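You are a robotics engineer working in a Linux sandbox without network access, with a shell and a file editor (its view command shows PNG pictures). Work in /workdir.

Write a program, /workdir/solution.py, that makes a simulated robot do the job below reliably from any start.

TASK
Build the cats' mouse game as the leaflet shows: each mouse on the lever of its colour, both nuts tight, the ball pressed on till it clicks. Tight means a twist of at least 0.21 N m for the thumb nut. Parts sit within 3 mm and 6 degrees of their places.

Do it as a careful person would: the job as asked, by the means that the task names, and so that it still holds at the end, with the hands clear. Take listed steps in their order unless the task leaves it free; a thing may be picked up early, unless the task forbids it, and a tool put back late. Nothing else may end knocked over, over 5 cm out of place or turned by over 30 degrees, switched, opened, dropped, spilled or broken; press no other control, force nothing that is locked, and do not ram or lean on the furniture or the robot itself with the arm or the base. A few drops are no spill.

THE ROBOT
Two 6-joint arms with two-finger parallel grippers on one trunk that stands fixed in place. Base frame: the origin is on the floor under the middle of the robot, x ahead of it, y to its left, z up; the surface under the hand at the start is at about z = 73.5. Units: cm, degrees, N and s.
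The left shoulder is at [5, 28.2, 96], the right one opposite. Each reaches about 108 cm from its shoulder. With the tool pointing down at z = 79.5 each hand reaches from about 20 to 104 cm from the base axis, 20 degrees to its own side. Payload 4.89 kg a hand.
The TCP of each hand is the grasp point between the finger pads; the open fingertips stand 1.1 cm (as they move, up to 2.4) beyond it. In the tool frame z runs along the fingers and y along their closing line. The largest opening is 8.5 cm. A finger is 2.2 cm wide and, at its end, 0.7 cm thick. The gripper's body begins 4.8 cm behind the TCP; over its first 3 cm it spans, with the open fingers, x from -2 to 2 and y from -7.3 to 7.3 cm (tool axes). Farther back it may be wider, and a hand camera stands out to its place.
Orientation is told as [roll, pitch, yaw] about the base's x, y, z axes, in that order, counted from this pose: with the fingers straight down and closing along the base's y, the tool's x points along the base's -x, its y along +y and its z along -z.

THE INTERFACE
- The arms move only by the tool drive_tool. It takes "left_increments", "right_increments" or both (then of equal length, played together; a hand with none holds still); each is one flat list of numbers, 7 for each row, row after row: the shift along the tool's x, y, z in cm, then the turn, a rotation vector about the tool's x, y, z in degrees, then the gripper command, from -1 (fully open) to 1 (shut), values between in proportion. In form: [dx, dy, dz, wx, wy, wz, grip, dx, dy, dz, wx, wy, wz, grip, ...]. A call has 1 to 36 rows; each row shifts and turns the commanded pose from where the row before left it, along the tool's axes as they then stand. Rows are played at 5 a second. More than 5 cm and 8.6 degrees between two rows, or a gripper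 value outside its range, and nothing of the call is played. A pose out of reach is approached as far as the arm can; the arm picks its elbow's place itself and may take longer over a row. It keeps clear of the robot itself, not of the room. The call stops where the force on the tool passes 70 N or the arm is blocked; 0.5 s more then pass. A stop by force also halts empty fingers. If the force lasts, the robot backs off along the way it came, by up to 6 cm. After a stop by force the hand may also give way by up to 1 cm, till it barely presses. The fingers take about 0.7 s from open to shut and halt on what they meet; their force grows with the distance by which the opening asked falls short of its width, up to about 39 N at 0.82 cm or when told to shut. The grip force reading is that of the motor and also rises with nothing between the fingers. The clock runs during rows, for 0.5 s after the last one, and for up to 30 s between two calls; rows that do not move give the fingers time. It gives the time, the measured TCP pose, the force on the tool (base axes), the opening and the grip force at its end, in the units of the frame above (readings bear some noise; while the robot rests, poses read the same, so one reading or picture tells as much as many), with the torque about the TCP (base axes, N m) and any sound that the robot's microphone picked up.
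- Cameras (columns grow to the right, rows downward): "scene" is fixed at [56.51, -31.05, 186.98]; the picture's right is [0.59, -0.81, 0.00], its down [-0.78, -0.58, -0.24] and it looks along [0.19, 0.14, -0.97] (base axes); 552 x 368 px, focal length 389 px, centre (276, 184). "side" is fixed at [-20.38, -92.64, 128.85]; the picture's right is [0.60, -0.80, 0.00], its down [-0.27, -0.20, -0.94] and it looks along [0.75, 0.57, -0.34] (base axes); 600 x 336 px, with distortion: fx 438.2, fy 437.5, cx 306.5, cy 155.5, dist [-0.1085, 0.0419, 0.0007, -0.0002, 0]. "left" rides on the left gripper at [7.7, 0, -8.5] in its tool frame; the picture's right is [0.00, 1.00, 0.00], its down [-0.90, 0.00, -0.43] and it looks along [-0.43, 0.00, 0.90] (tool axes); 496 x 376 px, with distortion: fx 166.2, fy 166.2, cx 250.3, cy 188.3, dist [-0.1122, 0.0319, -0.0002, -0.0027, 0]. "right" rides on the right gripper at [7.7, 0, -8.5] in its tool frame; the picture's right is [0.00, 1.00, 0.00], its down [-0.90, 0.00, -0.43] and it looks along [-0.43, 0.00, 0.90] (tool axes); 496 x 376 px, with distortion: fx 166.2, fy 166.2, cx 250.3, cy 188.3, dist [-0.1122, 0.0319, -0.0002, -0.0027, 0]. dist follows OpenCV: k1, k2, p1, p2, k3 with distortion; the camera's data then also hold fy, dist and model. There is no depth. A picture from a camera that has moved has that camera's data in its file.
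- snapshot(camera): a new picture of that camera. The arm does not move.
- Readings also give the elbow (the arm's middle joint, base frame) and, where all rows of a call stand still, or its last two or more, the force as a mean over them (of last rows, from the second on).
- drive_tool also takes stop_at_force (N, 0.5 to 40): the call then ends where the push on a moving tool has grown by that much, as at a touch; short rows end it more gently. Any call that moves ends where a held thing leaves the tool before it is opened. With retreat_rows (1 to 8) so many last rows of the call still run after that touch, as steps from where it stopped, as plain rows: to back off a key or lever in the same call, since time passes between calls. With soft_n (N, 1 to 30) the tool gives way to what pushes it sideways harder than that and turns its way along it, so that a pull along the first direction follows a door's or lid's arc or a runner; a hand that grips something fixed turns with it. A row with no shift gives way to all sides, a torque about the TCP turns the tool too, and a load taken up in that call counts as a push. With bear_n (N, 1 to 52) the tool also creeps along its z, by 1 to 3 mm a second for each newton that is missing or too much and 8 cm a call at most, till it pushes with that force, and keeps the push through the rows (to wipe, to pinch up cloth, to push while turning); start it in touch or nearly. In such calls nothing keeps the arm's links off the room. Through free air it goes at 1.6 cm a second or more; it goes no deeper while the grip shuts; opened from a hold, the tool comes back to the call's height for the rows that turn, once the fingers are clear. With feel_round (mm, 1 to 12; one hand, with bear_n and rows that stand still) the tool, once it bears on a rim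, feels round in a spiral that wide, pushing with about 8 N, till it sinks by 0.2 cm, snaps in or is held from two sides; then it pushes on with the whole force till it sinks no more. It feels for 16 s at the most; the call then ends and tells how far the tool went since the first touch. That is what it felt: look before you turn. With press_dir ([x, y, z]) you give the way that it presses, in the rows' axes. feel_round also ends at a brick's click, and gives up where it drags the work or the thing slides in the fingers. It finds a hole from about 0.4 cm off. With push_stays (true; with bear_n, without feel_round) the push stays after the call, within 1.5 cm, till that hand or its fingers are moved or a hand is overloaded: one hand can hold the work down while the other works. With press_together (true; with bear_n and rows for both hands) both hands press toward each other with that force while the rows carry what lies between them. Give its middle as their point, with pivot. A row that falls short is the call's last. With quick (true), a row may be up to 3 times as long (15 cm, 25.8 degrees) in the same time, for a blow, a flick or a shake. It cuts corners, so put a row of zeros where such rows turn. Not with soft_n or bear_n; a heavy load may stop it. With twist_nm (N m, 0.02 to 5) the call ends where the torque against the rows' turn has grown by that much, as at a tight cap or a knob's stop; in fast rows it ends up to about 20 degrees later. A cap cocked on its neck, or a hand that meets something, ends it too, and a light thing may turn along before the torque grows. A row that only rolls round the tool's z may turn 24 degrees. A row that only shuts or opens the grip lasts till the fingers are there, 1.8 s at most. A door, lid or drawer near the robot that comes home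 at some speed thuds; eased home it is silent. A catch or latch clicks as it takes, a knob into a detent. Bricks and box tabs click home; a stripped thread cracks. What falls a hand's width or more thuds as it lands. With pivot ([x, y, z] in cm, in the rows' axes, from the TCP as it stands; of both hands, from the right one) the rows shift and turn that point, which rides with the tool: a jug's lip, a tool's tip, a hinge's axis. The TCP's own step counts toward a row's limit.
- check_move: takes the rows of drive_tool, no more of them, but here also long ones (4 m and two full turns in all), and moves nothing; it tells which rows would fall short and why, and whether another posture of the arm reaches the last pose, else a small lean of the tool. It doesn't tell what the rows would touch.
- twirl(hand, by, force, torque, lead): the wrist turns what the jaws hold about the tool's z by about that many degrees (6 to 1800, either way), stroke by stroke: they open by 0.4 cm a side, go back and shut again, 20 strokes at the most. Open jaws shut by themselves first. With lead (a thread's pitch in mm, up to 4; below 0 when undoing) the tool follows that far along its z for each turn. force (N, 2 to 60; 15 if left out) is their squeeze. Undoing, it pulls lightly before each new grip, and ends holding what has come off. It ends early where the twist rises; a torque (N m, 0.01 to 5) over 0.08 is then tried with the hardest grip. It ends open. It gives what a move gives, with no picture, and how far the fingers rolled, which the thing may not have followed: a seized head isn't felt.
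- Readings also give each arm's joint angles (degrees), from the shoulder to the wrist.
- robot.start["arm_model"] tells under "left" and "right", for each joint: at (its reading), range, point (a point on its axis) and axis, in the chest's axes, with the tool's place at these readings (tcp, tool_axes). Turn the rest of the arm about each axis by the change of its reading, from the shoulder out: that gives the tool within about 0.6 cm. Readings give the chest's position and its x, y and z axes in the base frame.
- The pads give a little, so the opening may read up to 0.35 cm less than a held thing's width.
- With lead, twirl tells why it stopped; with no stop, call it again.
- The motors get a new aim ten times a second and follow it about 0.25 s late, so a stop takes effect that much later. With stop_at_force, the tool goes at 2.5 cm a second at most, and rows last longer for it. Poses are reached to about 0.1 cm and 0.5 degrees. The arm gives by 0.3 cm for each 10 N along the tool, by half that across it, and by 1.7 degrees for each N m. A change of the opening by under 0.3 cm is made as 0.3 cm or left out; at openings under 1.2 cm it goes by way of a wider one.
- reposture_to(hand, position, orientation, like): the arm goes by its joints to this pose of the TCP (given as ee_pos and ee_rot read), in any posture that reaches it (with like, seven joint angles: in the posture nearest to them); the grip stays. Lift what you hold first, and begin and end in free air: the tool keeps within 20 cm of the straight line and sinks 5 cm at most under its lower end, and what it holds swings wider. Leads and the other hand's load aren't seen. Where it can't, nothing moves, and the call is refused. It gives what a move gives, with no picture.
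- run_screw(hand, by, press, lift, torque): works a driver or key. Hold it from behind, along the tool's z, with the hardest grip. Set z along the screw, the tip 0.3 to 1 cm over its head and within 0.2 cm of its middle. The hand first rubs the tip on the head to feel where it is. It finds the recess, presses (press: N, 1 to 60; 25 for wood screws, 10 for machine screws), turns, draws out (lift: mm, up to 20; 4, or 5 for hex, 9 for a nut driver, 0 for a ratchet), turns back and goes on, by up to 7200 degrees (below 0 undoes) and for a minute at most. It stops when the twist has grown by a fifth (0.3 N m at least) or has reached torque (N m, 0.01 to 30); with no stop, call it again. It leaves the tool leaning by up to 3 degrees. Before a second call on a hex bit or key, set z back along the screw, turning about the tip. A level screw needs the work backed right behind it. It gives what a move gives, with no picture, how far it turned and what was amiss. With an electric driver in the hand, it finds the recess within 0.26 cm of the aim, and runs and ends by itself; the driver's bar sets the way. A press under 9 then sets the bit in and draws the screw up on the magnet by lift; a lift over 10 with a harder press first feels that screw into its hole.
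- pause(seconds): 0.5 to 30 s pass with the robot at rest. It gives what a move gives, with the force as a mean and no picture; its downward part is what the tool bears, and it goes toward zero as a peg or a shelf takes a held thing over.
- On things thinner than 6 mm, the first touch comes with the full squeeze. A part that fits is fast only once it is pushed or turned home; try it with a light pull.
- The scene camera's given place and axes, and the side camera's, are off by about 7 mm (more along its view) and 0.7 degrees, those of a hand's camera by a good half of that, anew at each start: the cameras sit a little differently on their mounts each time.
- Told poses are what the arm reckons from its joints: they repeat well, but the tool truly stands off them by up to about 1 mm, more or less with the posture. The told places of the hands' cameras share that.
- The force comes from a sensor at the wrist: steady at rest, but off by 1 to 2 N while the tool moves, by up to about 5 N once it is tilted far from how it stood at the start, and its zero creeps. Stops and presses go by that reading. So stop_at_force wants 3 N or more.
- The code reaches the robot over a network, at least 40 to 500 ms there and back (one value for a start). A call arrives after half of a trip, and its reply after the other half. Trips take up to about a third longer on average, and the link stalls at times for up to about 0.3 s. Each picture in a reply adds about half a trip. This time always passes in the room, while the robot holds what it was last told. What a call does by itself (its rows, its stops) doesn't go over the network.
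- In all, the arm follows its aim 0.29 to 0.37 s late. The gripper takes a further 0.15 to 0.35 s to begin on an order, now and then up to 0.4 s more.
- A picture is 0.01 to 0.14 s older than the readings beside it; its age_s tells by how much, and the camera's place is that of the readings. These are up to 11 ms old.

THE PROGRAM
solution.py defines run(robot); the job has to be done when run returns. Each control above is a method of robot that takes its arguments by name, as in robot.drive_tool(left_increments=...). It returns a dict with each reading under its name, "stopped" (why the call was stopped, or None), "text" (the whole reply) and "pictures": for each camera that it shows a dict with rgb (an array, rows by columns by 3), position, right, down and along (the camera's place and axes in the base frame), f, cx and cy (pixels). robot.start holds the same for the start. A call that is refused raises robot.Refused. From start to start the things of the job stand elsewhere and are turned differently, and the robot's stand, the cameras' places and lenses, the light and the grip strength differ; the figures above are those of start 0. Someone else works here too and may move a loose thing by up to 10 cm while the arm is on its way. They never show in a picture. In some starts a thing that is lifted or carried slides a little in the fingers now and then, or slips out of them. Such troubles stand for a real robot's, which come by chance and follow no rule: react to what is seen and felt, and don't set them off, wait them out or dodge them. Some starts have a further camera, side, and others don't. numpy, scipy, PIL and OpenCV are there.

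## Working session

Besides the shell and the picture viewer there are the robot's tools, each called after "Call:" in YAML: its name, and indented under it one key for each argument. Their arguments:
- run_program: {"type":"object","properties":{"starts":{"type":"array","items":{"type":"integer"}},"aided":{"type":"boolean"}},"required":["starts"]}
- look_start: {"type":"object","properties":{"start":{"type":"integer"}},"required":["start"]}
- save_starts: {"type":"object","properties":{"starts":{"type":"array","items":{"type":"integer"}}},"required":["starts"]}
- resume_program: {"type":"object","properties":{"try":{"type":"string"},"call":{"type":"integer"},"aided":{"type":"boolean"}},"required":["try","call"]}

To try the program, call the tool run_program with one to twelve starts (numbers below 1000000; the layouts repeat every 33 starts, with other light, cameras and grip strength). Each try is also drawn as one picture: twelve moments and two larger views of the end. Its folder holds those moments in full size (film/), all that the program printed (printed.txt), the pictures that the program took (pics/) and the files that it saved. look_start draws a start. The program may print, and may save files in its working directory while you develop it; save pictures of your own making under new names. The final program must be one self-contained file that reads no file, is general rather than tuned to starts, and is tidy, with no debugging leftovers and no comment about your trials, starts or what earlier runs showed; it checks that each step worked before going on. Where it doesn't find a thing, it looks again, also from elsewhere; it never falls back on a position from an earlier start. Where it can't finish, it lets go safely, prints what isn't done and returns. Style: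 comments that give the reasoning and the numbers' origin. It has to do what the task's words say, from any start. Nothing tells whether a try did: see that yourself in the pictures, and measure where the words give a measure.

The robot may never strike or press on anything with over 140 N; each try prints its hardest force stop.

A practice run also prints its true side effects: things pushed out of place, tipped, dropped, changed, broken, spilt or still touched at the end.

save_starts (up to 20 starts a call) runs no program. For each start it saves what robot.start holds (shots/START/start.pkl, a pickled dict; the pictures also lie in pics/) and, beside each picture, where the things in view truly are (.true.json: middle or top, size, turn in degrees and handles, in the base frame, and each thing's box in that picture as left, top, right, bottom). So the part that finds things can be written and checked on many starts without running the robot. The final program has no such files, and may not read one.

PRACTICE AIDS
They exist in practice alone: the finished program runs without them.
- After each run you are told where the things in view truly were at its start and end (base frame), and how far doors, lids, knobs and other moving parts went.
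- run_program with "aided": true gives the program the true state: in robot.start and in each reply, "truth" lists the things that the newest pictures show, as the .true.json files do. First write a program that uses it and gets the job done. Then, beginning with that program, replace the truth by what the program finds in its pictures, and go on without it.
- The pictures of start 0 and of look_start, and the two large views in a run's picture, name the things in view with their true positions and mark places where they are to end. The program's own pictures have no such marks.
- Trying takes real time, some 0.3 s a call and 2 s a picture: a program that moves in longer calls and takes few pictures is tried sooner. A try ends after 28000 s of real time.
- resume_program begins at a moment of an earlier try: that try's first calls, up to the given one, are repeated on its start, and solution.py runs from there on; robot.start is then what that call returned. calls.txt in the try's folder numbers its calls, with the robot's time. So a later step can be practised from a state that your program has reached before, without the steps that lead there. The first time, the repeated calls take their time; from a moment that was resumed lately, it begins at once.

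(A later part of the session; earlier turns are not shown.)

```bash
cd /workdir; cat src/70_hands.py src/99_debug.py
```

```text
# ----------------------------------------------------------------------------------------------
# Handling: looking, taking and setting down.
# ----------------------------------------------------------------------------------------------

TOUCH = 4  # N; the force reading is off by 1 to 2 N while the tool moves
# How far a part may be off where it was taken, and how far it may slide and swing between the pads.
GRIPPED = (0.06, 0.04, 0.06, 0.3, 0.6, 0.3)
SLID, SWUNG = (0.5, 0.04, 0.5, 0.3, 0.6, 0.3), (0.5, 0.04, 0.5, 0.5, 8, 0.5)


class Setback(Exception):
    """Something did not go as planned, and the step is to be tried again."""


class Hands:
    def __init__(self, robot):
        self.robot, self.scene = robot, Scene()
        self.arms = [Arm(robot, "left"), Arm(robot, "right")]
        # The part in the working hand, the move that it was taken for, and its width in the grip.
        self.held, self.move, self.width = None, None, 0
        self.last, self.attempt, self.undone = None, 0, 0  # the part lifted last, and two counts

    def load(self, arm):
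        return self.held if self.held and arm is self.move.arm else None

    def nearest(self, point):
        return min(self.arms, key=lambda arm: arm.posture(pose(point, DOWN))[0])

    def park(self, arm):
        """Beside the robot and short of the table, the hand is out of the other one's way."""
        home = tool_pose((48, 46 * arm.side, 106))
        if apart(arm.aim, home)[0] > 2:
            self.fly(arm, home)

    def travel(self, arm, goal):
        self.park(next(other for other in self.arms if other is not arm))
        self.fly(arm, goal)

    def route(self, arm, goal):
        """The way across to over the goal. It keeps a held part low and, where it can, off the
        game and away from the table's edge: what slips out shall not fall far or be hard to get."""
        scene, ground, start, load = self.scene, Ground(self.scene), arm.aim, self.load(arm)
        points = np.vstack(hand_points(round(max(arm.asked, arm.opening), 1)))[::3]
        if load:
            points = np.r_[points, apply(load.T, load.shape.cloud[::2])]

        def lack(T):
            links = np.array(arm.posture(T)[2])
            return max(ground.lack(apply(T, points)), 6 - ground.gap(links, 5), 0)

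        def inboard(T):
            past = scene.past_side(np.r_[apply(T, points), np.array(arm.posture(T)[2]) + 5 * Y])
            return arm.within_reach(shifted(T, -max(past - 1.5, 0) * Y))

        def way(bend, share):
            """Bent aside by so much at that share of its length; never steeper than 3 in 2."""
            path = [start, *line(start, goal, 3.0)]
            out = np.interp(np.linspace(0, 1, len(path)), (0, share, 1), (0, bend, 0))
            aside = unit(np.cross((goal - start)[:3, 3], Z))
            path = [shifted(T, k * aside + (min(start[2, 3], goal[2, 3]) - T[2, 3]) * Z)
                    for T, k in zip(path, out)]
            gone = np.r_[0, np.cumsum([sum(apart(a, b) / np.array((1, 3)))
                                       for a, b in zip(path, path[1:])])]
            slope = 1.5 * np.maximum(abs(gone - gone[:, None]) - 4, 0)
            for _ in range(3):  # raised, a pose may be out of reach, and drawn in it may be too low
                path = [inboard(T) for T in path]
                tops = np.array([T[2, 3] + lack(T) for T in path])
                tops[[0, -1]] = np.maximum(tops[[0, -1]], (start[2, 3], goal[2, 3]))
                path = [shifted(T, (z - T[2, 3]) * Z) for T, z in zip(path, (tops - slope).max(1))]
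            spots = np.array([T[:3, 3] for T in path])
            risk = (spots[:, 2] - BOARD + 8 * np.array([scene.over_base(p, 1) for p in spots])
                    + (40 * scene.peril(load, spots) if load else 0))
            return risk[1:] @ np.diff(gone), [arm.within_reach(T) for T in path]

        far = load and np.linalg.norm((goal - start)[:2, 3]) > 10
        bends = product((-12, -8, -4, 4, 8, 12), (0.35, 0.65)) if far else ()
        return min((way(*bend) for bend in ((0, 0.5), *bends)), key=lambda entry: entry[0])[1]

    def fly(self, arm, goal):
        """Goes up, across and down."""
        if self.scene.base.T is None:  # the first looks are all taken from above the post's height
            arm.go(goal, goal)
            return
        across = self.route(arm, goal)
        # The arm lags and would cut the corners, so it waits there.
        up, down = ([arm.within_reach(T) for T in line(a, b, 3.0)] if apart(a, b)[0] > 0.5 else []
                    for a, b in ((arm.aim, across[0]), (across[-1], goal)))
        stopped = arm.go(*up, *up[-1:], *across, *across[-1:] * bool(down), *down, step=4.9)
        self.check_hold(arm)
        if stopped or apart(arm.tool, arm.within_reach(goal))[0] > 3:
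            raise Setback(f"the {arm.name} arm did not get where it should")

    def check_hold(self, arm):
        part, gone = self.load(arm), "left the tool" in (arm.reply["stopped"] or "")
        if part and (gone or arm.opening < part.kind.thinnest - 0.55):
            part.T, part.held, self.held = arm.tool @ part.T, False, None
            part.T[2, 3] = BOARD + 1
            arm.grip(min(self.move.wide, self.move.release))  # they may have shut on the game
            raise Setback(f"the {part.name} is not in the fingers")
        if part and abs(arm.opening - self.width) > 0.5:
            self.width = arm.opening
            raise Setback(f"the {part.name} has turned in the fingers")

    def look_at(self, arm, point, earlier=(), distance=17, but=None):
        """Takes a picture of the point, from a side that the earlier views leave open."""
        ground, options = Ground(self.scene), []
        covers = [b for b in self.scene.bodies(but, near=point, radius=12) if not b.held]
        around = point + 1.2 * ring(8) + 0.5 * Z
        sight = turn(X, -8) @ Z  # just ahead of the fingers
        for lean, yaw, more in product((0, 15, 30, 45), range(-120, 121, 30), (0, 5, 11)):
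            R = turn(Y, -lean) @ turn(Z, yaw) @ DOWN
            tool = pose(point - R @ apply(MOUNT, (distance + more) * sight), R)
            eye, (stretch, roll, _) = (tool @ MOUNT)[:3, 3], arm.posture(tool)
            parallax = min([50, *(angle(eye - point, v.eye[:3, 3] - point) for v in earlier)])
            cost = more / 8 + lean / 50 - parallax / 15 + apart(tool, arm.aim)[1] / 200
            cost += 3 * sum(hidden(around, eye, b.shape, b.T, 0).mean() for b in covers)
            cost += 500 * max(stretch - STRETCH, 0) + 50 * (abs(roll) > 160)
            cost += self.scene.chance.uniform(0, min(self.attempt, 2))  # after a setback, from elsewhere
            options.append((cost, tool))
        tools = [arm.within_reach(tool) for _, tool in sorted(options, key=lambda entry: entry[0])]
        high = arm.within_reach(shifted(tools[0], 20 * Z))
        arm.asked = OPEN
        self.travel(arm, next((T for T in tools if ground.room(arm, T, OPEN, 1.6) > 2
                               and T[2, 3] > BOARD + 7.5), high))
        return arm.look()

    def survey(self):
        """Pictures of all that the arms can reach: a near row leaning forward, then a far one."""
        views = []
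        for arm in self.arms:
            arm.asked = OPEN
            # The forearm runs 13 outboard of the hand, and on the left a tall cabinet stands near.
            outer, inner = (39, 2) if arm.side > 0 else (-62, -14)
            for x, y, z, pitch in [*((68, y, 97, -12) for y in np.linspace(outer, inner, 3)),
                                   *((80, y, 99, 0) for y in np.linspace(inner, outer, 4))]:
                # After a setback the pictures are taken from a little elsewhere.
                inward = self.scene.chance.uniform(0, 4 * min(self.attempt, 2))
                self.travel(arm, tool_pose((x, y - arm.side * inward, z), (0, pitch, 0)))
                views.append(arm.look())
        return views

    def first_look(self):
        """Finds the base, learns from it how the cameras sit, and finds the parts."""
        views = self.survey()
        if not self.scene.find_base(views):
            self.scene.base.T = None
            raise Setback("the base was not found")
        x, y, _ = self.scene.base.T[:3, 3]
        for arm in self.arms[::-1]:
            for angles in (0, 0, 65), (0, -35, 0), (0, 0, -65):
                place = (min(x - 9, 79), arm.side * max(arm.side * (y + 2), -2), 99)
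                self.travel(arm, tool_pose(place, angles))
                views.append(arm.look())
        self.scene.calibrate(views)
        self.scene.find_parts(views)

    def inspect(self, part):
        """Close looks from different sides tell just how a loose part lies."""
        for _ in range(3):
            if part.T is None:  # it may also have been taken for another: a yellow mouse for a nut
                self.scene.find_again(self.survey(), [part] * (self.attempt % 2))
            if part.T is None:
                break
            point, arm, views = part.centre, self.nearest(part.centre), []
            for _ in range(2 + part.astray):
                views.append(self.look_at(arm, point, views, but=part))
            if self.scene.over_base(point):
                self.scene.find_base_near(views)
            if self.scene.find_near(part, views) and np.linalg.norm(part.centre - point) < 3:
                if part.sort == "mouse" and part.lean < 5:
                    part.T = facing(part, views)
                return views
        raise Setback(f"the {part.name} was not found")

    def grasp(self, part, move, views):
        """Grips the part as planned, after a last look from just above it."""
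        arm, grip = move.arm, inv(part.T) @ move.start @ move.grip
        self.move, part.missed = move, part.missed + 1
        views = ([v for v in views if v.camera is arm.camera]
                 or [self.look_at(arm, part.centre, but=part)])
        closing = (part.T @ grip)[:3, 1]
        back = RISE * unit(Z - closing * closing[2])
        arm.asked = move.wide
        self.travel(arm, shifted(part.T @ grip, back))
        arm.grip(move.wide)
        views.append(arm.look())
        slack = (0.3, 0.3, 0.02, 0.2, 0.2, 3) if part.flat else (0.3, 0.3, 0.3, 4, 4, 4)
        body, _ = self.scene.judge(part, part.T, views, slack, (2, 1.2, 0.8))
        # Only its edges count here: in the hand's shadow the colour is lost.
        merit = self.scene.judge(part, body.T, views[-1:], ARM_SLACK, (1.2,))[0].support
        if part.sort == "mouse" and part.lean < 5:
            body.T = facing(body, views)
        log("take", part.name, arm.name, "angles", angles_of(body.T @ grip), "shift", body.T[:3, 3] - part.T[:3, 3], f"{apart(body.T, part.T)[1]:.1f}deg merit {merit:.2f}")  # DBG
        if merit < 0.5 or apart(body.T, part.T)[0] > 0.6 or apart(body.T, part.T)[1] > 15:
            raise Setback(f"the {part.name} is not where it was")
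        self.close_on(part, move, body.T @ grip, back)

    def take(self, part, move, views):
        """Grips a loose part and gets it ready to be carried off."""
        self.grasp(part, move, views)
        arm, tool = move.arm, move.arm.aim
        # What lies on the game may be caught in it, and the game must not come up with it.
        if self.scene.over_base(tool[:3, 3]):
            gap = Ground(self.scene).gap(apply(tool @ part.T, part.shape.cloud), 0.2)
            if arm.go(shifted(arm.aim, (1.5 - min(gap, 0)) * Z), step=0.3, stop_at_force=6):
                self.check_hold(arm)
                arm.go(tool)
                self.release(arm, move.wide)
                raise Setback(f"the {part.name} is caught")
        self.last, part.missed = part, 0
        self.draw_in(arm, part)

    def draw_in(self, arm, part):
        """Brings a part that was taken near the table's edge inward, low and slowly, before it is
        lifted: if it slipped out over the edge, it would be lost."""
        scene, ground, start = self.scene, Ground(self.scene), arm.aim
        cloud, middle = apply(start @ part.T, part.shape.cloud), apply(start @ part.T, part.kind.middle)
        # Risks are summed over rows; lifting it and getting away takes some 10.
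        least, path = 10 * scene.peril(part, middle), []
        for way in ring(24) if least > 1 else ():
            shifts = [k * way for k in range(15) if arm.reaches(shifted(start, k * way + RISE * Z))]
            room = [min(ground.gap(cloud + shift, 0.4), ground.room(arm, shifted(start, shift), self.width))
                    for shift in shifts]
            lifts = np.maximum.accumulate(0.6 - np.array(room + room[-1:]))[1:]  # a step ahead
            risk = 0
            for k, (shift, lift) in enumerate(takewhile(lambda entry: entry[1] < 4, zip(shifts, lifts))):
                risk += scene.peril(part, middle + shift, max(lift, 0)) + 0.05
                if risk + 10 * scene.peril(part, middle + shift) < least:
                    least = risk + 10 * scene.peril(part, middle + shift)
                    path = [shifted(start, s + max(z, 0.6) * Z) for s, z in zip(shifts[:k + 1], lifts)]
        if path:
            log("   draw in", path[-1][:3, 3] - start[:3, 3], round(least, 2), round(10 * scene.peril(part, middle), 2))  # DBG
            arm.go(path[0], *path, step=1.5)
            self.check_hold(arm)

    def close_on(self, part, move, tool, back):
        """Brings the open hand to the tool pose, against the direction `back`, and grips."""
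        arm = move.arm
        arm.go(shifted(tool, back * 0.9))
        stopped = arm.go(tool, step=0.5, stop_at_force=TOUCH)
        if stopped and apart(arm.tool, tool)[0] > 0.25:
            arm.go(shifted(tool, back))
            raise Setback(f"the fingers met something beside the {part.name}")
        # A hard grip would squeeze the ball's bore oval, and then it would not go on its pin.
        width = move.width - 0.3 * part.kind.soft
        arm.grip(width if part.kind.soft else 0)
        log("   width", arm.opening, move.width, "off", (inv(arm.tool) @ tool)[:3, 3], rotvec((inv(arm.tool) @ tool)[:3, :3]), "F", arm.read("ft_force"), stopped)  # DBG
        if abs(width - arm.opening) > 0.4:
            arm.grip(move.wide)
            arm.go(shifted(tool, back))
            raise Setback(f"the {part.name} was not gripped as planned")
        # The pads centre the part; along them it is off by as much as the arm fell short.
        part.T = pose((inv(arm.tool) @ tool)[:3, 3] * (1, 0, 1)) @ inv(move.grip)
        self.held, self.move, self.width, part.held = part, move, arm.opening, True

    def in_hand(self, view):
        """Where the held part is in the fingers: as it was taken, unless it has slid."""
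        part, others = self.held, self.scene.bodies(self.held, near=view.tool[:3, 3], radius=10)
        # The squeezed ball looks farther off than it is. Hanging straight, it can only slide along z.
        scale = (0.02, 1, 1, 1, 1, 1) if part.kind.soft else 1
        fits = []
        # A freer fit always matches a little better, so it has to be better by a clear margin.
        for slack, margin in (GRIPPED, 0), (SLID, 0.15), (SWUNG, 0.25):
            body = Body(part.shape, part.T, np.multiply(slack, scale), True, part)
            fit([body], [view], others, (8, 5, 3, 2, 1) if margin else (2, 1.5, 1))
            fits.append((body.support - margin, body))
        taken, best = fits[0][1], max(fits, key=lambda entry: entry[0])[1]
        if max(body.support for _, body in fits) < 0.35:
            raise Setback(f"the {part.name} is not seen in the fingers")
        if best is not taken:
            log("   SLID", (best.T - part.T)[:3, 3], rotvec(best.T[:3, :3] @ part.T[:3, :3].T), np.array([b.support for _, b in fits]))  # DBG
            part.T = best.T
        return Body(part.shape, part.T, taken.slack, True, part)

    def hand_over(self):
        """The other hand takes the held part over in the air."""
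        part, first, second = self.held, self.move, self.move.then
        giver, taker = first.arm, second.arm
        self.travel(giver, first.goal @ first.grip)
        self.in_hand(giver.look())
        tool = giver.tool @ part.T @ inv(first.goal) @ second.start @ second.grip
        back, taker.asked = -RISE * tool[:3, 2], second.wide
        log("   hand over", giver.name, giver.tool[:3, 3], angles_of(giver.tool), tool[:3, 3], angles_of(tool))  # DBG
        self.fly(taker, shifted(tool, 2 * back))
        taker.grip(second.wide)
        self.close_on(part, second._replace(start=second.goal), tool, back)
        self.move = self.move._replace(wide=second.release)
        giver.grip(first.release)
        giver.go(shifted(giver.aim, -2 * RISE * giver.aim[:3, 2]), step=1.5)

    def release(self, arm, opening, rise=RISE):
        part, self.held = self.held, None
        part.T, part.held = arm.tool @ part.T, False
        arm.grip(opening)
        arm.go(arm.within_reach(shifted(arm.aim, rise * Z)), step=1.5)

    def set_down(self, place):
        """Lowers the held part till it touches; returns how far over the place that was."""
        arm, tool = self.move.arm, place @ inv(self.held.T)
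        self.travel(arm, shifted(tool, RISE * Z))
        arm.go(shifted(tool, -0.6 * Z), step=0.5, stop_at_force=TOUCH)
        self.check_hold(arm)
        log("   set down", arm.tool[:3, 3] - tool[:3, 3], bool(arm.reply["stopped"]))  # DBG
        return arm.tool[2, 3] - tool[2, 3]

    def put_back(self):
        self.set_down(self.move.start)
        self.release(self.move.arm, self.move.wide)

    def shift(self, part, move, views):
        """Moves a part to a free spot."""
        self.take(part, move, views)
        if move.then:
            self.hand_over()
        if self.set_down(self.move.goal) < 1:
            self.release(self.move.arm, self.move.release)
        else:  # something has been put there meanwhile
            self.put_back()
            self.scene.find_again(self.survey())

    def nudge(self, part):
        """Slides a part that cannot be gripped a little way, with the shut fingertips on its top."""
        plan = plan_nudge(self.scene, self.arms, part)
        log("nudge", part.name, plan and (plan[0].name, plan[1][:3, 3], angles_of(plan[1]), plan[2]))  # DBG
        if plan:
            arm, tool, shift = plan
            arm.asked = 0
            self.travel(arm, shifted(tool, RISE * Z))
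            arm.grip(0)
            arm.go(shifted(tool, -0.5 * Z), step=0.3, stop_at_force=TOUCH)
            log("   touch", arm.tool[:3, 3] - tool[:3, 3], arm.read("ft_force"))  # DBG
            arm.go(shifted(arm.tool, -0.15 * Z))  # the arm gives 0.3 for 10 N: this adds 5 N
            log("   press", arm.tool[:3, 3] - tool[:3, 3], arm.read("ft_force"))  # DBG
            arm.go(shifted(arm.aim, shift), step=0.3, stop_at_force=12)
            log("   slid", arm.tool[:3, 3] - tool[:3, 3], arm.read("ft_force"), arm.reply["stopped"])  # DBG
            arm.go(shifted(arm.aim, RISE * Z), step=1.5)
            part.T, part.missed = shifted(part.T, shift / 2), 0
        return bool(plan)

    def holds_on(self, part, keep_clear=()):
        """Looks at a loose part; returns the views and the holds on it. If there are none, room is
        made: a loose neighbour is moved, or the part is nudged, or the last step is taken back."""
        scene, nudges = self.scene, 0

        def holds(*without, daring=False):
            return Holds(self.arms, part.kind, [part.T], Ground(scene, part, *without), daring=daring)

        for _ in range(12):
            views = self.inspect(part)
            log("holds", part.name, part.centre, apply(inv(scene.base.T), part.centre), f"merit {part.merit:.2f} lean {part.lean:.0f} flat {part.flat}")  # DBG
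            if part.missed > 2 and self.nudge(part):  # it may lie otherwise than it seems to
                continue
            take = holds()
            if take.hands():
                return views, take
            near = scene.bodies(part, scene.base, *scene.built, *keep_clear, near=part.centre,
                                radius=10) if len(keep_clear) < 3 else []
            in_way = [other for other in near if holds(other).hands()]
            take = holds(daring=True)
            if take.hands() and not in_way:
                return views, take
            undoable = list(takewhile(lambda other: other.sort != "nut", scene.built[::-1]))
            if in_way or holds(*near, daring=True).hands():
                cloud = apply(part.T, part.shape.cloud)
                self.put_aside(max(in_way or near, key=lambda other: depth_in(cloud, other).max()),
                               (*keep_clear, part))
            elif nudges < 4 and self.nudge(part):
                nudges += 1
            elif (part.astray and self.undone < len(STEPS)
                  and holds(*near, *undoable, daring=True).hands()):
                self.undone, other = self.undone + 1, scene.built.pop()
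                self.put_aside(other, (*keep_clear, part))
            else:
                break
        raise Setback(f"the fingers have no room at the {part.name}")

    def put_aside(self, part, keep_clear=()):
        views, take = self.holds_on(part, keep_clear)
        move = plan_rest(self.scene, Ground(self.scene, part, extra=keep_clear), part, take)
        if not move:
            raise Setback(f"there is no free spot for the {part.name}")
        self.shift(part, move, views)


import pickle, time, os, traceback
np.set_printoptions(precision=2, suppress=True, linewidth=250)
CALLS = [0]
LOG = []
def log(*a):
    with open("log.txt", "a") as f: print(f"[{CALLS[0]}]", *a, file=f)
def state_of(b):
    S = b.scene
    return dict(parts=[(p.T, p.held, p.on_base, p.flat, p.merit) for p in (S.base, *S.parts)], board=S.board.T, built=[S.parts.index(p) for p in S.built],
                arms=[(a.aim, a.asked, a.camera.error, a.camera.woods) for a in b.arms], width=b.width, calls=CALLS[0], places=[np.median(a.camera.places, 0) if a.camera.places else None for a in b.arms],
                move=b.move and tuple(b.move._replace(arm=b.arms.index(b.move.arm), then=None)))
def restore(b, st):
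    S = b.scene
    for p, v in zip((S.base, *S.parts), st["parts"]):
        p.T, p.held, p.on_base, p.flat, p.merit = v
        if p.held: b.held = p
    S.built[:] = [S.parts[k] for k in st["built"]] if "built" in st else sorted((p for p in S.parts if p.on_base is not None), key=lambda p: np.argmin([np.linalg.norm(p.on_base[:3, 3] - s.at) for s in STEPS]))
    S.board.T, b.width, CALLS[0] = st["board"], st["width"], st["calls"]
    if st.get("move"): m = Move(*st["move"]); b.move = m._replace(arm=b.arms[m.arm])
    for a, v in zip(b.arms, st["arms"]):
        a.aim, a.asked, a.camera.error, a.camera.woods = v
        a.camera.places = [st["places"][b.arms.index(a)]] * 20 if "places" in st else []
        a.camera.woods = [w for w in a.camera.woods if not np.isnan(w).any()]
MARKS = {}
def mark(name, b, **more):
    st = state_of(b); st.update({k: tuple(v) if isinstance(v, tuple) else v for k, v in more.items()}); st["name"] = name
    MARKS[CALLS[0]] = st
    if name != "hover": log("=====", name, more.get("step", ("", ""))[:2], f"t={max(a.reply['time'] for a in b.arms):.0f}")
    pickle.dump((MARKS, LOG), open("marks.pkl", "wb"))
class Spy:
    def __init__(self, robot):
        self.robot, self.start, self.b, self.Refused = robot, robot.start, None, robot.Refused
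    def __getattr__(self, name):
        def call(**k):
            r = getattr(self.robot, name)(**k)
            CALLS[0] += 1
            e = {x: y for x, y in r.items() if x not in ("pictures", "text", "truth")}
            if name == "snapshot":
                e["picture"] = {x: y for x, y in r["pictures"][k["camera"]].items() if x != "rgb"}
                e["state"] = state_of(self.b) if self.b else None
                e["opening"] = [a.opening for a in self.b.arms if a.name == k["camera"]][0]
                e["tool"] = [a.tool for a in self.b.arms if a.name == k["camera"]][0]
                e["truth"] = r.get("truth")
                os.makedirs("views", exist_ok=True)
                cv2.imwrite(f"views/{CALLS[0]}.png", np.asarray(r["pictures"][k["camera"]]["rgb"])[:, :, ::-1])
                if e["state"]: e["state"]["arms"] = [(*v[:3], np.median(v[3], 0) if v[3] else None) for v in e["state"]["arms"]]
            elif r["stopped"] or name != "drive_tool": e["text"] = r["text"]
            for x in r:
                if 'leant' in x or 'blocked' in str(r.get('stopped')) and x == 'stopped': log('!!!!', x, r['stopped'])
            LOG.append((CALLS[0], name, {x: y for x, y in k.items()}, e))
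            return r
        return call
_init = Hands.__init__
def _spied(self, robot):
    spy = Spy(robot); _init(self, spy); spy.b = self
Hands.__init__ = _spied
_run = run
def guarded(f):
    def run(robot):
        try: f(robot)
        except SystemExit: pass
        except Exception: print(traceback.format_exc()[-700:])
        pickle.dump((MARKS, LOG), open("marks.pkl", "wb"))
    return run
run = guarded(_run)
def resumed(robot, run, call):
    """Builder in the state of the last mark or snapshot up to this call."""
    M, L = pickle.load(open(f"/workdir/runs/{run}/marks.pkl", "rb"))
    start = pickle.load(open("/workdir/shots/0/start.pkl", "rb"))
    class R:
        def __getattr__(self, name): return getattr(robot, name)
    r = R(); r.start = start
    b = Builder(r)
    if call in M: st = M[call]
    else:
        st = [l for l in L if l[0] <= call and l[1] == "snapshot"][-1][3]["state"]
        st["arms"] = [(*v[:3], [v[3]] * 9) for v in st["arms"]]
    restore(b, st); CALLS[0] = call
    MARKS.update({k: v for k, v in M.items() if k <= call}); LOG.extend(l for l in L if l[0] <= call)
    for a in b.arms:
        a.reply = [l for l in L if l[0] <= call and l[1] != "snapshot"][-1][3]
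        if call not in M: a.aim = a.tool
    return b, st
def extra(r):
    return [l for l in r["text"].split("\n") if not l.startswith(("time", "left", "right", "chest", "hardest", "stops so"))]
```

```bash
cd /workdir; cat src/80_build.py; cat lg.py; cat build.sh exp.sh
```

```text
# ----------------------------------------------------------------------------------------------
# Building.
# ----------------------------------------------------------------------------------------------

HOVER = 0.7  # how far over its peg or slot a part is lined up
FIRM = 10  # N; more than feeling round bears with, so that never starts on a part that is sinking
PITCH = 1.25  # mm, as usual on a stud of 8 mm
TIGHT = 0.3  # N m: the task's 0.21, and room for the error of the wrist's reading


class Builder(Hands):
    def stretch_for(self, T):
        """How straight an arm has to be to come straight down on the studs and on the wall's slot,
        as far as they are still bare, with the base at pose T."""
        far = [pose((*step.at[:2], 11), DOWN) for step in STEPS[len(self.scene.built):]
               if step.sort in ("wall", "nut")]
        return max((min(arm.posture(T @ tool)[0] for arm in self.arms) for tool in far), default=0)

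    def look_at_base(self):
        base, views = self.scene.base, []
        for _ in range(2):
            point = apply(base.T, (0, 2, 3))
            views.append(self.look_at(self.nearest(point), point, views, 24, base))
        if not self.scene.find_base_near(views):
            self.scene.find_again(self.survey())
            raise Setback("the base was not where it had been")
        return views

    def fetch_base(self):
        """Where the base is too far off, clears the way and draws it nearer, by a bearing or by
        what sits on its pegs. It comes a good cm nearer than needed, as it creeps under the work."""
        scene, base = self.scene, self.scene.base
        if self.stretch_for(base.T) < (0.989 if scene.built else 0.982) and abs(heading(base.T)) < 10:
            return
        goal = pose((*base.T[:2, 3], BOARD))
        while self.stretch_for(goal) > 0.974:
            goal = shifted(goal, -0.25 * X)
        lane = Body(Shape().box((-12, 10 + base.T[0, 3] - goal[0, 3]), (-19.5, 19.5), (-1, 3)), goal)
        for part in scene.bodies(base, *scene.built)[::-1]:
            if depth_in(apply(part.T, part.shape.cloud), lane).max() > 0:
                self.put_aside(part, (lane,))
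        views, start = self.look_at_base(), base.T
        handle = [base, *(part for part in scene.built if part.sort in ("keeper", "lid"))][-1]
        holds = Holds(self.arms, handle.kind, [handle.T], Ground(scene, handle))
        move = plan_move(holds, holds)
        if not move:
            raise Setback("the base is out of reach")
        self.grasp(handle, move, views)
        grip = inv(start) @ move.start @ move.grip
        move.arm.go(goal @ grip, step=0.8, stop_at_force=25)
        log("   drag", handle.name, move.arm.reply["stopped"], move.arm.read("ft_force"))  # DBG
        reached = move.arm.tool @ inv(grip)
        self.release(move.arm, move.wide)
        scene.move_base(reached)
        self.look_at_base()
        if self.stretch_for(base.T) > 0.989:
            raise Setback("the base did not come along")

    def see_with_game(self, views, *trials):
        """Fits the game and the trials to the same pictures, so that the arm's errors drop out."""
        scene = self.scene
        game = scene.fit_game(scene.base.T, (0.3, 0.3, 0.08, 0.2, 0.2, 1), views, (4, 2, 1, 0.6), trials)
        if game.support < 0.45:
            raise Setback("the base is not where it was")
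        scene.move_base(game.T)
        return game

    def line_up(self, arm, step, spin):
        """Brings the part just over its seat, first seen from a little higher. Returns the tool
        pose at which it will be home."""
        scene, part, views = self.scene, self.held, []
        seat = scene.base.T @ pose(step.at) @ spin
        first = arm.within_reach(shifted(seat @ inv(part.T), (step.entry + HOVER + 1.5) * Z))
        if step.sort in ("nut", "ball"):  # these must hit best, so the peg is seen from two sides
            aside = -70 if angles_of(first)[2] > -35 else 70
            self.travel(arm, arm.within_reach(turned(first, aside * Z, seat[:3, 3])))
            views.append(arm.look())
        self.travel(arm, first)
        # A mouse's peg is on a lever, and that has some play.
        levers = [p for p in scene.parts if step.sort == "mouse" and p.name == f"{step.colour} lever"]
        for _ in range(5):
            view, before = arm.look(), part.T
            held = self.in_hand(view)
            if part.sort == "mouse" and not views:  # it may have turned; one view tells to 2 degrees
                part.T = held.T = facing(held, [view], 16, 2)
            views = [*views, view] if part.T is before else [view]
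            pegs = [Body(p.shape, p.T, (0.2, 0.2, 0.1, 0.5, 0.5, 1.5), part=p) for p in levers]
            base = self.see_with_game(views, held, *pegs)
            seat = base.T @ pose(step.at) @ spin
            for peg in pegs:
                seat[:2, 3] = apply(peg.T, (6.2, 0, 2))[:2]
            home, up = seat @ inv(held.T), (step.entry + HOVER) * base.T[:3, 2]
            log("   line up", (home[:3, 3] + up - view.true_tool[:3, 3]), rotvec(home[:3, :3] @ view.true_tool[:3, :3].T), "held", (held.T - part.T)[:3, 3], rotvec(held.T[:3, :3] @ part.T[:3, :3].T), "base", round(base.T[2, 3] - BOARD, 2), rotvec(base.T[:3, :3]), "sup", np.array([b.support for b in (base, held, *pegs)]))  # DBG
            if apart(held.T, inv(self.move.grip))[0] > 0.3 or apart(held.T, inv(self.move.grip))[1] > 3:
                off_axis = angle(home[:3, 2], -Z) > 3 or abs(held.T[0, 3]) > 0.3
                if (Ground(scene).room(arm, home, self.move.release) < -0.1
                        or arm.posture(home)[0] > STRETCH or step.sort == "nut" and off_axis):
                    raise Setback(f"the {part.name} has slid too far in the fingers")
            ends = apply(held.T, part.shape.cloud)
            miss = np.abs(apply(shifted(home, up), ends) - apply(view.true_tool, ends)).max((0)) / (1, 1, 3)
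            arm.go(shifted(home, up) @ inv(view.true_tool) @ arm.aim, step=1)
            self.check_hold(arm)
            if miss.max() < 0.25:
                break
        part.T = held.T
        return shifted(arm.aim, -up)

    def lower(self, arm, home):
        """Lowers the part till it touches. Where that is too soon, a firmer push gets it over a
        chamfer or past a rub; if it stays, it bears on a rim, and the hand feels round."""
        down = unit(home[:3, 3] - arm.aim[:3, 3])

        def left():
            return (home[:3, 3] - arm.tool[:3, 3]) @ down

        # The pictures tell the height of home to 0.1 mostly and 0.4 at worst; no rim is under 0.7.
        for _ in range(3):
            for force, pace, near in (TOUCH, 0.4, 0.35), (FIRM, 0.2, 0.55):
                arm.go(shifted(arm.aim, (left() + 0.4) * down), step=pace, stop_at_force=force)
                self.check_hold(arm)
                log("   lower", force, arm.tool[:3, 3] - home[:3, 3], "F", arm.read("ft_force"), "M", arm.read("moment"), bool(arm.reply["stopped"]), *extra(arm.reply)[1:])  # DBG
                if left() < near:
                    return
            arm.play([arm.aim] * 2, bear_n=8, feel_round=3, press_dir=list(down @ arm.aim[:3, :3]))
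            self.check_hold(arm)
            log("   feel", arm.tool[:3, 3] - home[:3, 3], "F", arm.read("ft_force"), [x[:90] for x in extra(arm.reply)])  # DBG
            if left() < near:
                return
        raise Setback(f"the {self.held.name} does not go in")

    def start_thread(self, arm, home):
        """Sets the nut on its stud and turns it with a light push. The thread takes it from up to
        0.15 off; then it sinks from about 1.25 over its seat to 0.75. Else a spot beside is tried."""
        for offset in (0 * X, *0.17 * ring(6)):
            arm.go(shifted(home, offset + 1.6 * Z), shifted(home, offset + 1.5 * Z))
            arm.go(shifted(home, offset + 0.3 * Z), step=0.2, stop_at_force=TOUCH)
            touch = arm.tool[2, 3] - home[2, 3]
            arm.go(turned(arm.aim, -150 * Z, arm.aim[:3, 3]), bear_n=5)
            self.check_hold(arm)
            log("   thread", offset, round(touch, 2), arm.tool[:3, 3] - home[:3, 3])  # DBG
            height = arm.tool[2, 3] - home[2, 3]
            if height < 0.2:  # no thread would let it sink so far
                break
            if height < max(0.98, touch - 0.3):
                return
            arm.go(shifted(arm.aim, 0.6 * Z))
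        raise Setback("a nut does not take its thread")

    def tighten(self, arm, home):
        """Twirls the nut down, some six turns, till the twist is reached with it on the lid."""
        nut, grip = self.held, self.held.T
        self.release(arm, self.width + 0.8, 0)
        for _ in range(5):
            arm.go(pose(arm.aim[:3, 3], home[:3, :3]))
            seen = Body(nut.shape, pose(nut.T[:3, 3]), (0.2, 0.2, 0.3, 2, 2, 2), part=nut)
            base = self.see_with_game([arm.look()], seen)
            log("   nut", (inv(base.T) @ seen.T)[:3, 3], round(seen.support, 2), (seen.T - arm.tool @ grip)[:3, 3])  # DBG
            if seen.support < 0.55:
                break
            arm.go(shifted(arm.aim, (seen.T - arm.tool)[:3, 3] * (1, 1, 0)))
            arm.note(self.robot.twirl(hand=arm.name, by=1800, lead=PITCH, torque=TIGHT), arm.aim)
            log("   twirl", arm.tool[:3, 3] - home[:3, 3], angles_of(arm.tool), extra(arm.reply))  # DBG
            nut.T, stopped = arm.tool @ grip, arm.reply["stopped"] or ""
            arm.grip(self.width + 0.8)
            if "torque" in stopped:
                if arm.tool[2, 3] - home[2, 3] < 0.35:
                    arm.go(pose(arm.aim[:3, 3], home[:3, :3]))
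                    arm.go(arm.within_reach(shifted(arm.aim, RISE * Z)), step=1.5)
                    return
                # Tight too soon, so it sits askew: back off and let the thread take anew.
                arm.go(pose(arm.aim[:3, 3], turn(Z, -150) @ home[:3, :3]))
                arm.note(self.robot.twirl(hand=arm.name, by=-300, lead=-PITCH), arm.aim)
                arm.grip(self.width + 0.8)
        arm.go(shifted(arm.aim, RISE * Z), step=1.5)
        raise Setback("a nut did not get tight")

    def slip_on(self, arm, home):
        """Lowers the ball over its pin. The grip is too light to feel by, but where the pin misses,
        the ball tips or slides up in the fingers, and the camera sees that."""
        ball, before, arm.clicked = self.held, self.held.T, False
        arm.go(shifted(home, 0.2 * unit((arm.aim - home)[:3, 3])), step=0.15)
        self.in_hand(arm.look())
        slid, tipped = apart(before, ball.T)
        log("   slip on", slid, tipped, arm.tool[:3, 3] - home[:3, 3], arm.read("ft_force"))  # DBG
        if slid > 0.45 or tipped > 7:
            arm.go(shifted(arm.aim, 2 * Z), step=0.5)
            raise Setback("the ball missed its pin")

    def press_on(self, arm, seat):
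        """Presses on the ball's top with the shut fingertips, ever harder till it clicks."""
        arm.grip(0)
        top = pose(seat[:3, 3] + (2 + finger_reach(0)) * Z, turn(Z, angles_of(arm.aim)[2]) @ DOWN)
        arm.go(shifted(top, 1.6 * Z), step=1.5)
        touched = arm.go(shifted(top, -0.9 * Z), step=0.25, stop_at_force=TOUCH)
        for force in (10, 18, 26, 34, 42, 50, 52) if touched else ():  # push fits take 5 to 45 N
            arm.play([arm.aim] * 5, bear_n=force)
            log("   press", force, arm.tool[:3, 3] - top[:3, 3], arm.read("ft_force"), arm.reply.get("heard"))  # DBG
            if arm.clicked or arm.tool[2, 3] < top[2, 3] - 1:
                break
        arm.go(shifted(top, 3 * Z), step=1)
        arm.grip(OPEN)
        if not arm.clicked:
            raise Setback("the ball did not click")

    def prepare(self, part, step):
        """Returns the move that takes the part to its seat. Where none does so from where it is,
        as it leans, lies or is too far off, it is first stood on a better spot."""
        scene = self.scene
        for _ in range(5):
            views, take = self.holds_on(part)
            ground = Ground(scene, part)
            put = Holds(self.arms, part.kind, [scene.base.T @ pose(step.at)], ground,
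                        step.entry + HOVER, coaxial=step.sort == "nut")
            move = plan_move(take, put) if part.flat and part.lean < 5 else None
            log("plan", part.name, part.centre, f"merit {part.merit:.2f} lean {part.lean:.0f} flat {part.flat}", move and round(move.cost, 1))  # DBG
            if move:
                return move, views
            move = plan_rest(scene, ground, part, take, put)
            if not move:
                raise Setback(f"there is no way to bring the {part.name} to its place")
            self.shift(part, move, views)
        raise Setback(f"the {part.name} does not come to stand upright")

    def fell_in(self, part, step):
        """Whether a part that slipped out right over its seat has fallen into it."""
        scene, seat = self.scene, self.scene.base.T @ pose(step.at)
        point = apply(seat, part.kind.middle)
        if (part.name != f"{step.colour} {step.sort}" or part.sort in ("mouse", "nut", "ball")
                or part.T is None or np.linalg.norm((part.centre - point)[:2]) > 2):
            return False
        arm, part.T = self.nearest(point), seat
        view = self.look_at(arm, point, but=part)
        merit = scene.judge(part, seat, [view], (0.2, 0.2, 0.1, 1, 1, 1))[1]
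        log("fell in?", part.name, merit)  # DBG
        if merit > 0.5:
            with suppress(Setback):
                self.check_seat(arm, part, pose(step.at))
        return part in scene.built

    def screwed_on(self, part, step, views):
        """Tightens a nut that a setback has left on its stud; returns whether it was one."""
        scene, seat = self.scene, self.scene.base.T @ pose(step.at)
        *beside, height = apply(inv(seat), part.T[:3, 3])
        # Up to 1 over its seat it has taken the thread, higher it lies loose; as that is seen only
        # to a mm or two, every third attempt goes by the opposite.
        if (not part.sort == step.sort == "nut" or np.hypot(*beside) > 0.5 or part.lean > 10
                or (height < 1) != (self.attempt % 3 > 0)):
            return False
        part.T, part.flat = pose(part.T[:3, 3]), True
        holds = Holds(self.arms, part.kind, [part.T], Ground(scene, part), coaxial=True)
        move = plan_move(holds, holds)
        if not move:
            return False
        self.grasp(part, move, views)
        part.missed, spin = 0, pose(rot=turn(Z, -angles_of(seat @ move.grip)[2]))
        self.tighten(move.arm, seat @ spin @ move.grip)
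        self.check_seat(move.arm, part, pose(step.at) @ spin)
        return True

    def build_next(self):
        scene = self.scene
        mark("step", self, step=STEPS[len(scene.built)])  # DBG
        for part in scene.parts:
            if part.astray:
                step = STEPS[len(scene.built)]
                done = self.fell_in(part, step) or self.screwed_on(part, step, self.inspect(part))
                if not done and scene.over_base(part.centre, 1):
                    self.put_aside(part)
                part.astray = False
                if done:
                    return
        self.fetch_base()
        step = STEPS[len(scene.built)]
        loose = [p for p in scene.parts
                 if p.name == f"{step.colour} {step.sort}" and p not in scene.built]
        part = min(loose, key=lambda p: 999 if p.T is None else
                   np.linalg.norm(p.centre - apply(scene.base.T, step.at)) + 2 * p.lean)
        move, views = self.prepare(part, step)
        self.take(part, move, views)
        arm, spin = move.arm, inv(scene.base.T @ pose(step.at)) @ move.goal
        if step.sort == "nut":  # from this turn of the hand, the strokes keep its camera off the post
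            spin = pose(rot=turn(Z, -angles_of(move.goal @ move.grip)[2])) @ spin
        mark("hover", self, step=step, arm=arm.name, spin=spin)  # DBG
        self.seat(arm, part, step, spin)

    def seat(self, arm, part, step, spin):
        home, place = self.line_up(arm, step, spin), pose(step.at) @ spin
        if step.sort == "nut":
            self.start_thread(arm, home)
            self.tighten(arm, home)
        elif step.sort == "ball":
            self.slip_on(arm, home)
            self.release(arm, self.move.release)
            self.press_on(arm, self.scene.base.T @ place)
        else:
            self.lower(arm, home)
            # The light base goes along with the part where the hand has pushed it aside.
            aside = (arm.tool - home)[:3, 3] * (1, 1, 0)
            self.scene.move_base(shifted(self.scene.base.T, 0.7 * aside))
            self.release(arm, self.move.release, max(RISE, step.entry + HOVER))
        self.check_seat(arm, part, place)

    def check_seat(self, arm, part, place):
        """Sees whether the part has stayed in its place; in doubt, also from two other sides."""
        scene, views = self.scene, [arm.look()]
        for allowed in 0.3, 0.42:
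            body = Body(part.shape, scene.base.T @ place, (0.2, 0.2, 0.1, 1, 1, 1), part=part)
            base = self.see_with_game(views, body)
            seen, cloud = inv(base.T) @ body.T, part.shape.cloud
            off = np.linalg.norm(apply(seen, cloud) - apply(place, cloud), axis=1).max()
            log("   seated", (seen - place)[:3, 3], rotvec(seen[:3, :3] @ place[:3, :3].T), f"off {off:.2f} sup {body.support:.2f} {base.support:.2f} base", base.T[:3, 3], rotvec(base.T[:3, :3]))  # DBG
            if body.support > 0.5 and off < allowed:
                part.on_base = place if part.sort in SNUG else seen
                scene.built.append(part)
                scene.move_base(base.T)
                return
            while len(views) < 3:
                views.append(self.look_at(arm, part.centre, views, but=part))
        raise Setback(f"the {part.name} does not sit in its place")

    def persist(self, action):
        """Does the action; after a setback the hand is emptied and the base is seen anew."""
        for arm in self.arms:
            arm.shunned = []
        for self.attempt in range(12):
            try:
                if self.held:
                    self.put_back()
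                self.move = None
                if self.attempt and self.scene.base.T is not None:
                    self.look_at_base()
                return action()
            except (Setback, self.robot.Refused) as setback:
                print(f"Setback: {setback}.")
                log("SETBACK", setback)  # DBG
                if self.last and self.last not in (self.scene.base, *self.scene.built):
                    self.last.upset()
                self.last = None
                if self.move:
                    self.move.arm.shunned += [T @ self.move.grip for T in (self.move.start, self.move.goal)]
        raise Setback("there were too many setbacks")

    def finish(self):
        """Puts down what is still held, and takes both hands away from the game."""
        for action in (self.put_back,) * bool(self.held) + tuple(
                partial(self.park, arm) for arm in self.arms):
            with suppress(Setback, self.robot.Refused):
                action()


def run(robot):
    builder = Builder(robot)
    built = builder.scene.built
    try:
        builder.persist(builder.first_look)
        mark("surveyed", builder)  # DBG
        while len(built) < len(STEPS):
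            builder.persist(builder.build_next)
        print("The game is built.")
    except Setback as setback:
        print(f"Stopped, as {setback}. Not built in:",
              ", ".join(f"{step.colour} {step.sort}" for step in STEPS[len(built):]))
    builder.finish()
import pickle,sys
from core import *
np.set_printoptions(precision=2,suppress=True,linewidth=220)
def loadlog(run): return pickle.load(open(f'/workdir/runs/{run}/marks.pkl','rb'))
def view_of(run,entry,cams=None):
    n,_,k,e=entry; p=dict(e['picture']); p['rgb']=cv2.imread(f'/workdir/runs/{run}/views/{n}.png')[:,:,::-1].copy()
    a=e['state']['arms'][0 if k['camera']=='left' else 1]
    if cams is not None and k['camera'] in cams: c=cams[k['camera']]
    else:
        c=Camera(); c.error=a[2].copy(); c.woods=[a[3]]*9 if a[3] is not None else []
        if cams is not None: cams[k['camera']]=c
    pl=e['state'].get('places',[None,None])[0 if k['camera']=='left' else 1]
    c.places=[pl if pl is not None else (7.532,0.017,-8.17) if run.endswith('start14') and k['camera']=='right' else (7.68,0.01,-8.425)]
    v=View(p,c,e['opening']); v.n=n; v.hand=k['camera']; v.state=e['state']; v.truth=e.get('truth'); return v
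def getviews(run,ns):
    M,L=loadlog(run); D={l[0]:l for l in L}; cams={}
    return [view_of(run,D[n],cams) for n in ns]
def scene_of(st):
    S=Scene()
    for p,v in zip((S.base,*S.parts),st['parts']): p.T,p.held,p.on_base,p.flat,p.merit=v
    S.board.T=st['board']; return S
if __name__=='__main__':
    M,L=loadlog(sys.argv[1]); a,b=int(sys.argv[2]),int(sys.argv[3])
    for n,name,k,e in L:
        if a<=n<=b:
            if name=='snapshot': print(n,'snap',k['camera']); continue
            h=k.get('hand') or ('left' if 'left_increments' in k else 'right'); rows=np.reshape(k.get(h+'_increments',[0]*7),(-1,7))
            print(n,name[:5],h[0],len(rows),rows[:,:6].sum(0),{x:y for x,y in k.items() if 'incr' not in x},f"t{e['time']:.1f}",np.array(e[h+'_ee_pos']),np.array(e[h+'_ee_rot']),'w',e[h+'_width'],'F',np.array(e[h+'_ft_force']),(e['stopped'] or '')[:int(sys.argv[4]) if len(sys.argv)>4 else 0],e.get('sound',''))
#!/bin/bash
cd /workdir; cat src/*.py > core.py
#!/bin/bash
# exp.sh file : solution.py = core + experiment
cd /workdir && ./build.sh && cat core.py $1 > solution.py && python3 -m py_compile solution.py && wc -l solution.py
```

```bash
cd /workdir; grep -n "ball" runs/040_start96/log.txt | head -5; awk '/===== step \(.ball/{f=1} f' runs/040_start96/log.txt | cut -c1-260 | head -50; cat runs/040_start96/printed.txt | head -20; ls runs/040_start96
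```

```text
240:[591] ===== step ('ball', 'pink') t=1723
241:[596] holds pink ball [ 67.91 -45.23  75.38] [ -8.83 -42.45   1.01] merit 0.55 lean 75 flat True
242:[596] plan pink ball [ 67.91 -45.23  75.38] merit 0.55 lean 75 flat True None
243:[599] take pink ball right angles [ -0.    24.97 -78.4 ] shift [ 0.03 -0.01 -0.  ] 0.2deg merit 0.96
247:[611] holds pink ball [ 86.72 -31.1   76.8 ] [  9.86 -28.14   2.15] merit 0.65 lean 0 flat True
[591] ===== step ('ball', 'pink') t=1723
[596] holds pink ball [ 67.91 -45.23  75.38] [ -8.83 -42.45   1.01] merit 0.55 lean 75 flat True
[596] plan pink ball [ 67.91 -45.23  75.38] merit 0.55 lean 75 flat True None
[599] take pink ball right angles [ -0.    24.97 -78.4 ] shift [ 0.03 -0.01 -0.  ] 0.2deg merit 0.96
[602]    width 3.76 4.0 off [0.02 0.06 0.09] [-0.27  0.07 -0.27] F [ 1.1  1.3 -0.2] None
[602]    draw in [13.88  1.83  1.57] 2.91 7.14
[605]    set down [-0.01 -0.01 -0.62] False
[611] holds pink ball [ 86.72 -31.1   76.8 ] [  9.86 -28.14   2.15] merit 0.65 lean 0 flat True
[611] plan pink ball [ 86.72 -31.1   76.8 ] merit 0.65 lean 0 flat True 0.0
[614] take pink ball right angles [-0.03  0.05  0.  ] shift [ 0.    0.03 -0.01] 0.0deg merit 0.94
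[617]    width 3.55 4.0 off [ 0.03 -0.    0.06] [0.03 0.05 0.1 ] F [0.7 0.5 1. ] None
[621]    line up [-0.02  0.07 -1.53] [-0.64  1.27  0.17] held [-0.   -0.   -0.01] [-0.31 -1.2  -0.01] base 0.07 [-0.22 -0.73 -0.65] sup [0.79 0.45]
[623]    line up [ 0.01 -0.05  0.01] [-0.02  0.35 -0.2 ] held [-0.    0.01 -0.01] [-0.33 -1.38 -0.01] base 0.07 [-0.29 -0.75 -0.64] sup [0.78 0.44]
[626]    slip on 0.0 0.0 [-0.08 -0.01  0.55] [ 0.9  0.9 -0.4]
[633] SETBACK the ball did not click
[637] base [77.24 -2.9  74.36] [ 0.02 -0.48 -0.45] [0.75]
[637] ===== step ('ball', 'pink') t=1833
[643] base [77.19 -2.93 74.43] [-0.11 -0.88 -0.63] [0.81]
[673] base [77.13 -2.87 74.39] [-0.14 -0.79 -0.5 ] [0.84]
[673] SETBACK the pink ball was not found
[677] base [77.22 -2.88 74.39] [-0.25 -1.21 -0.76] [0.8]
[677] ===== step ('ball', 'pink') t=1920
[707] base [77.14 -2.84 74.39] [-0.12 -0.83 -0.47] [0.84]
[707] SETBACK the pink ball was not found
[711] base [77.21 -2.87 74.38] [-0.23 -1.04 -0.66] [0.82]
[711] ===== step ('ball', 'pink') t=1988
[741] base [77.13 -2.86 74.39] [-0.12 -0.84 -0.46] [0.83]
[741] SETBACK the pink ball was not found
[745] base [77.19 -2.87 74.39] [-0.24 -1.04 -0.64] [0.82]
[745] ===== step ('ball', 'pink') t=2060
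[775] base [77.15 -2.83 74.4 ] [-0.1  -0.81 -0.5 ] [0.83]
[775] SETBACK the pink ball was not found
[779] base [77.19 -2.86 74.38] [-0.18 -0.9  -0.68] [0.83]
[779] ===== step ('ball', 'pink') t=2130
[809] base [77.14 -2.83 74.42] [-0.16 -0.8  -0.51] [0.85]
[809] SETBACK the pink ball was not found
[813] base [77.19 -2.9  74.35] [-0.25 -0.81 -0.71] [0.79]
[813] ===== step ('ball', 'pink') t=2201
[843] base [77.14 -2.83 74.41] [-0.14 -0.79 -0.51] [0.85]
[843] SETBACK the pink ball was not found
[847] base [77.21 -2.9  74.35] [-0.07 -0.5  -0.58] [0.78]
[847] ===== step ('ball', 'pink') t=2270
[877] base [77.13 -2.85 74.4 ] [-0.18 -0.87 -0.49] [0.83]
[877] SETBACK the pink ball was not found
[881] base [77.21 -2.89 74.37] [-0.09 -1.11 -0.62] [0.8]
[881] ===== step ('ball', 'pink') t=2345
[911] base [77.14 -2.84 74.4 ] [-0.14 -0.82 -0.49] [0.84]
[911] SETBACK the pink ball was not found
[915] base [77.2  -2.87 74.35] [ 0.04 -0.47 -0.61] [0.76]
[915] ===== step ('ball', 'pink') t=2412
Setback: the ball did not click.
Setback: the pink ball was not found.
Setback: the pink ball was not found.
Setback: the pink ball was not found.
Setback: the pink ball was not found.
Setback: the pink ball was not found.
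Setback: the pink ball was not found.
Setback: the pink ball was not found.
Setback: the pink ball was not found.
Setback: the pink ball was not found.
Setback: the pink ball was not found.
Setback: the pink ball was not found.
Stopped, as there were too many setbacks. Not built in: pink ball
calls.txt
film
film.png
log.txt
marks.pkl
pics
printed.txt
solution.py
views
```

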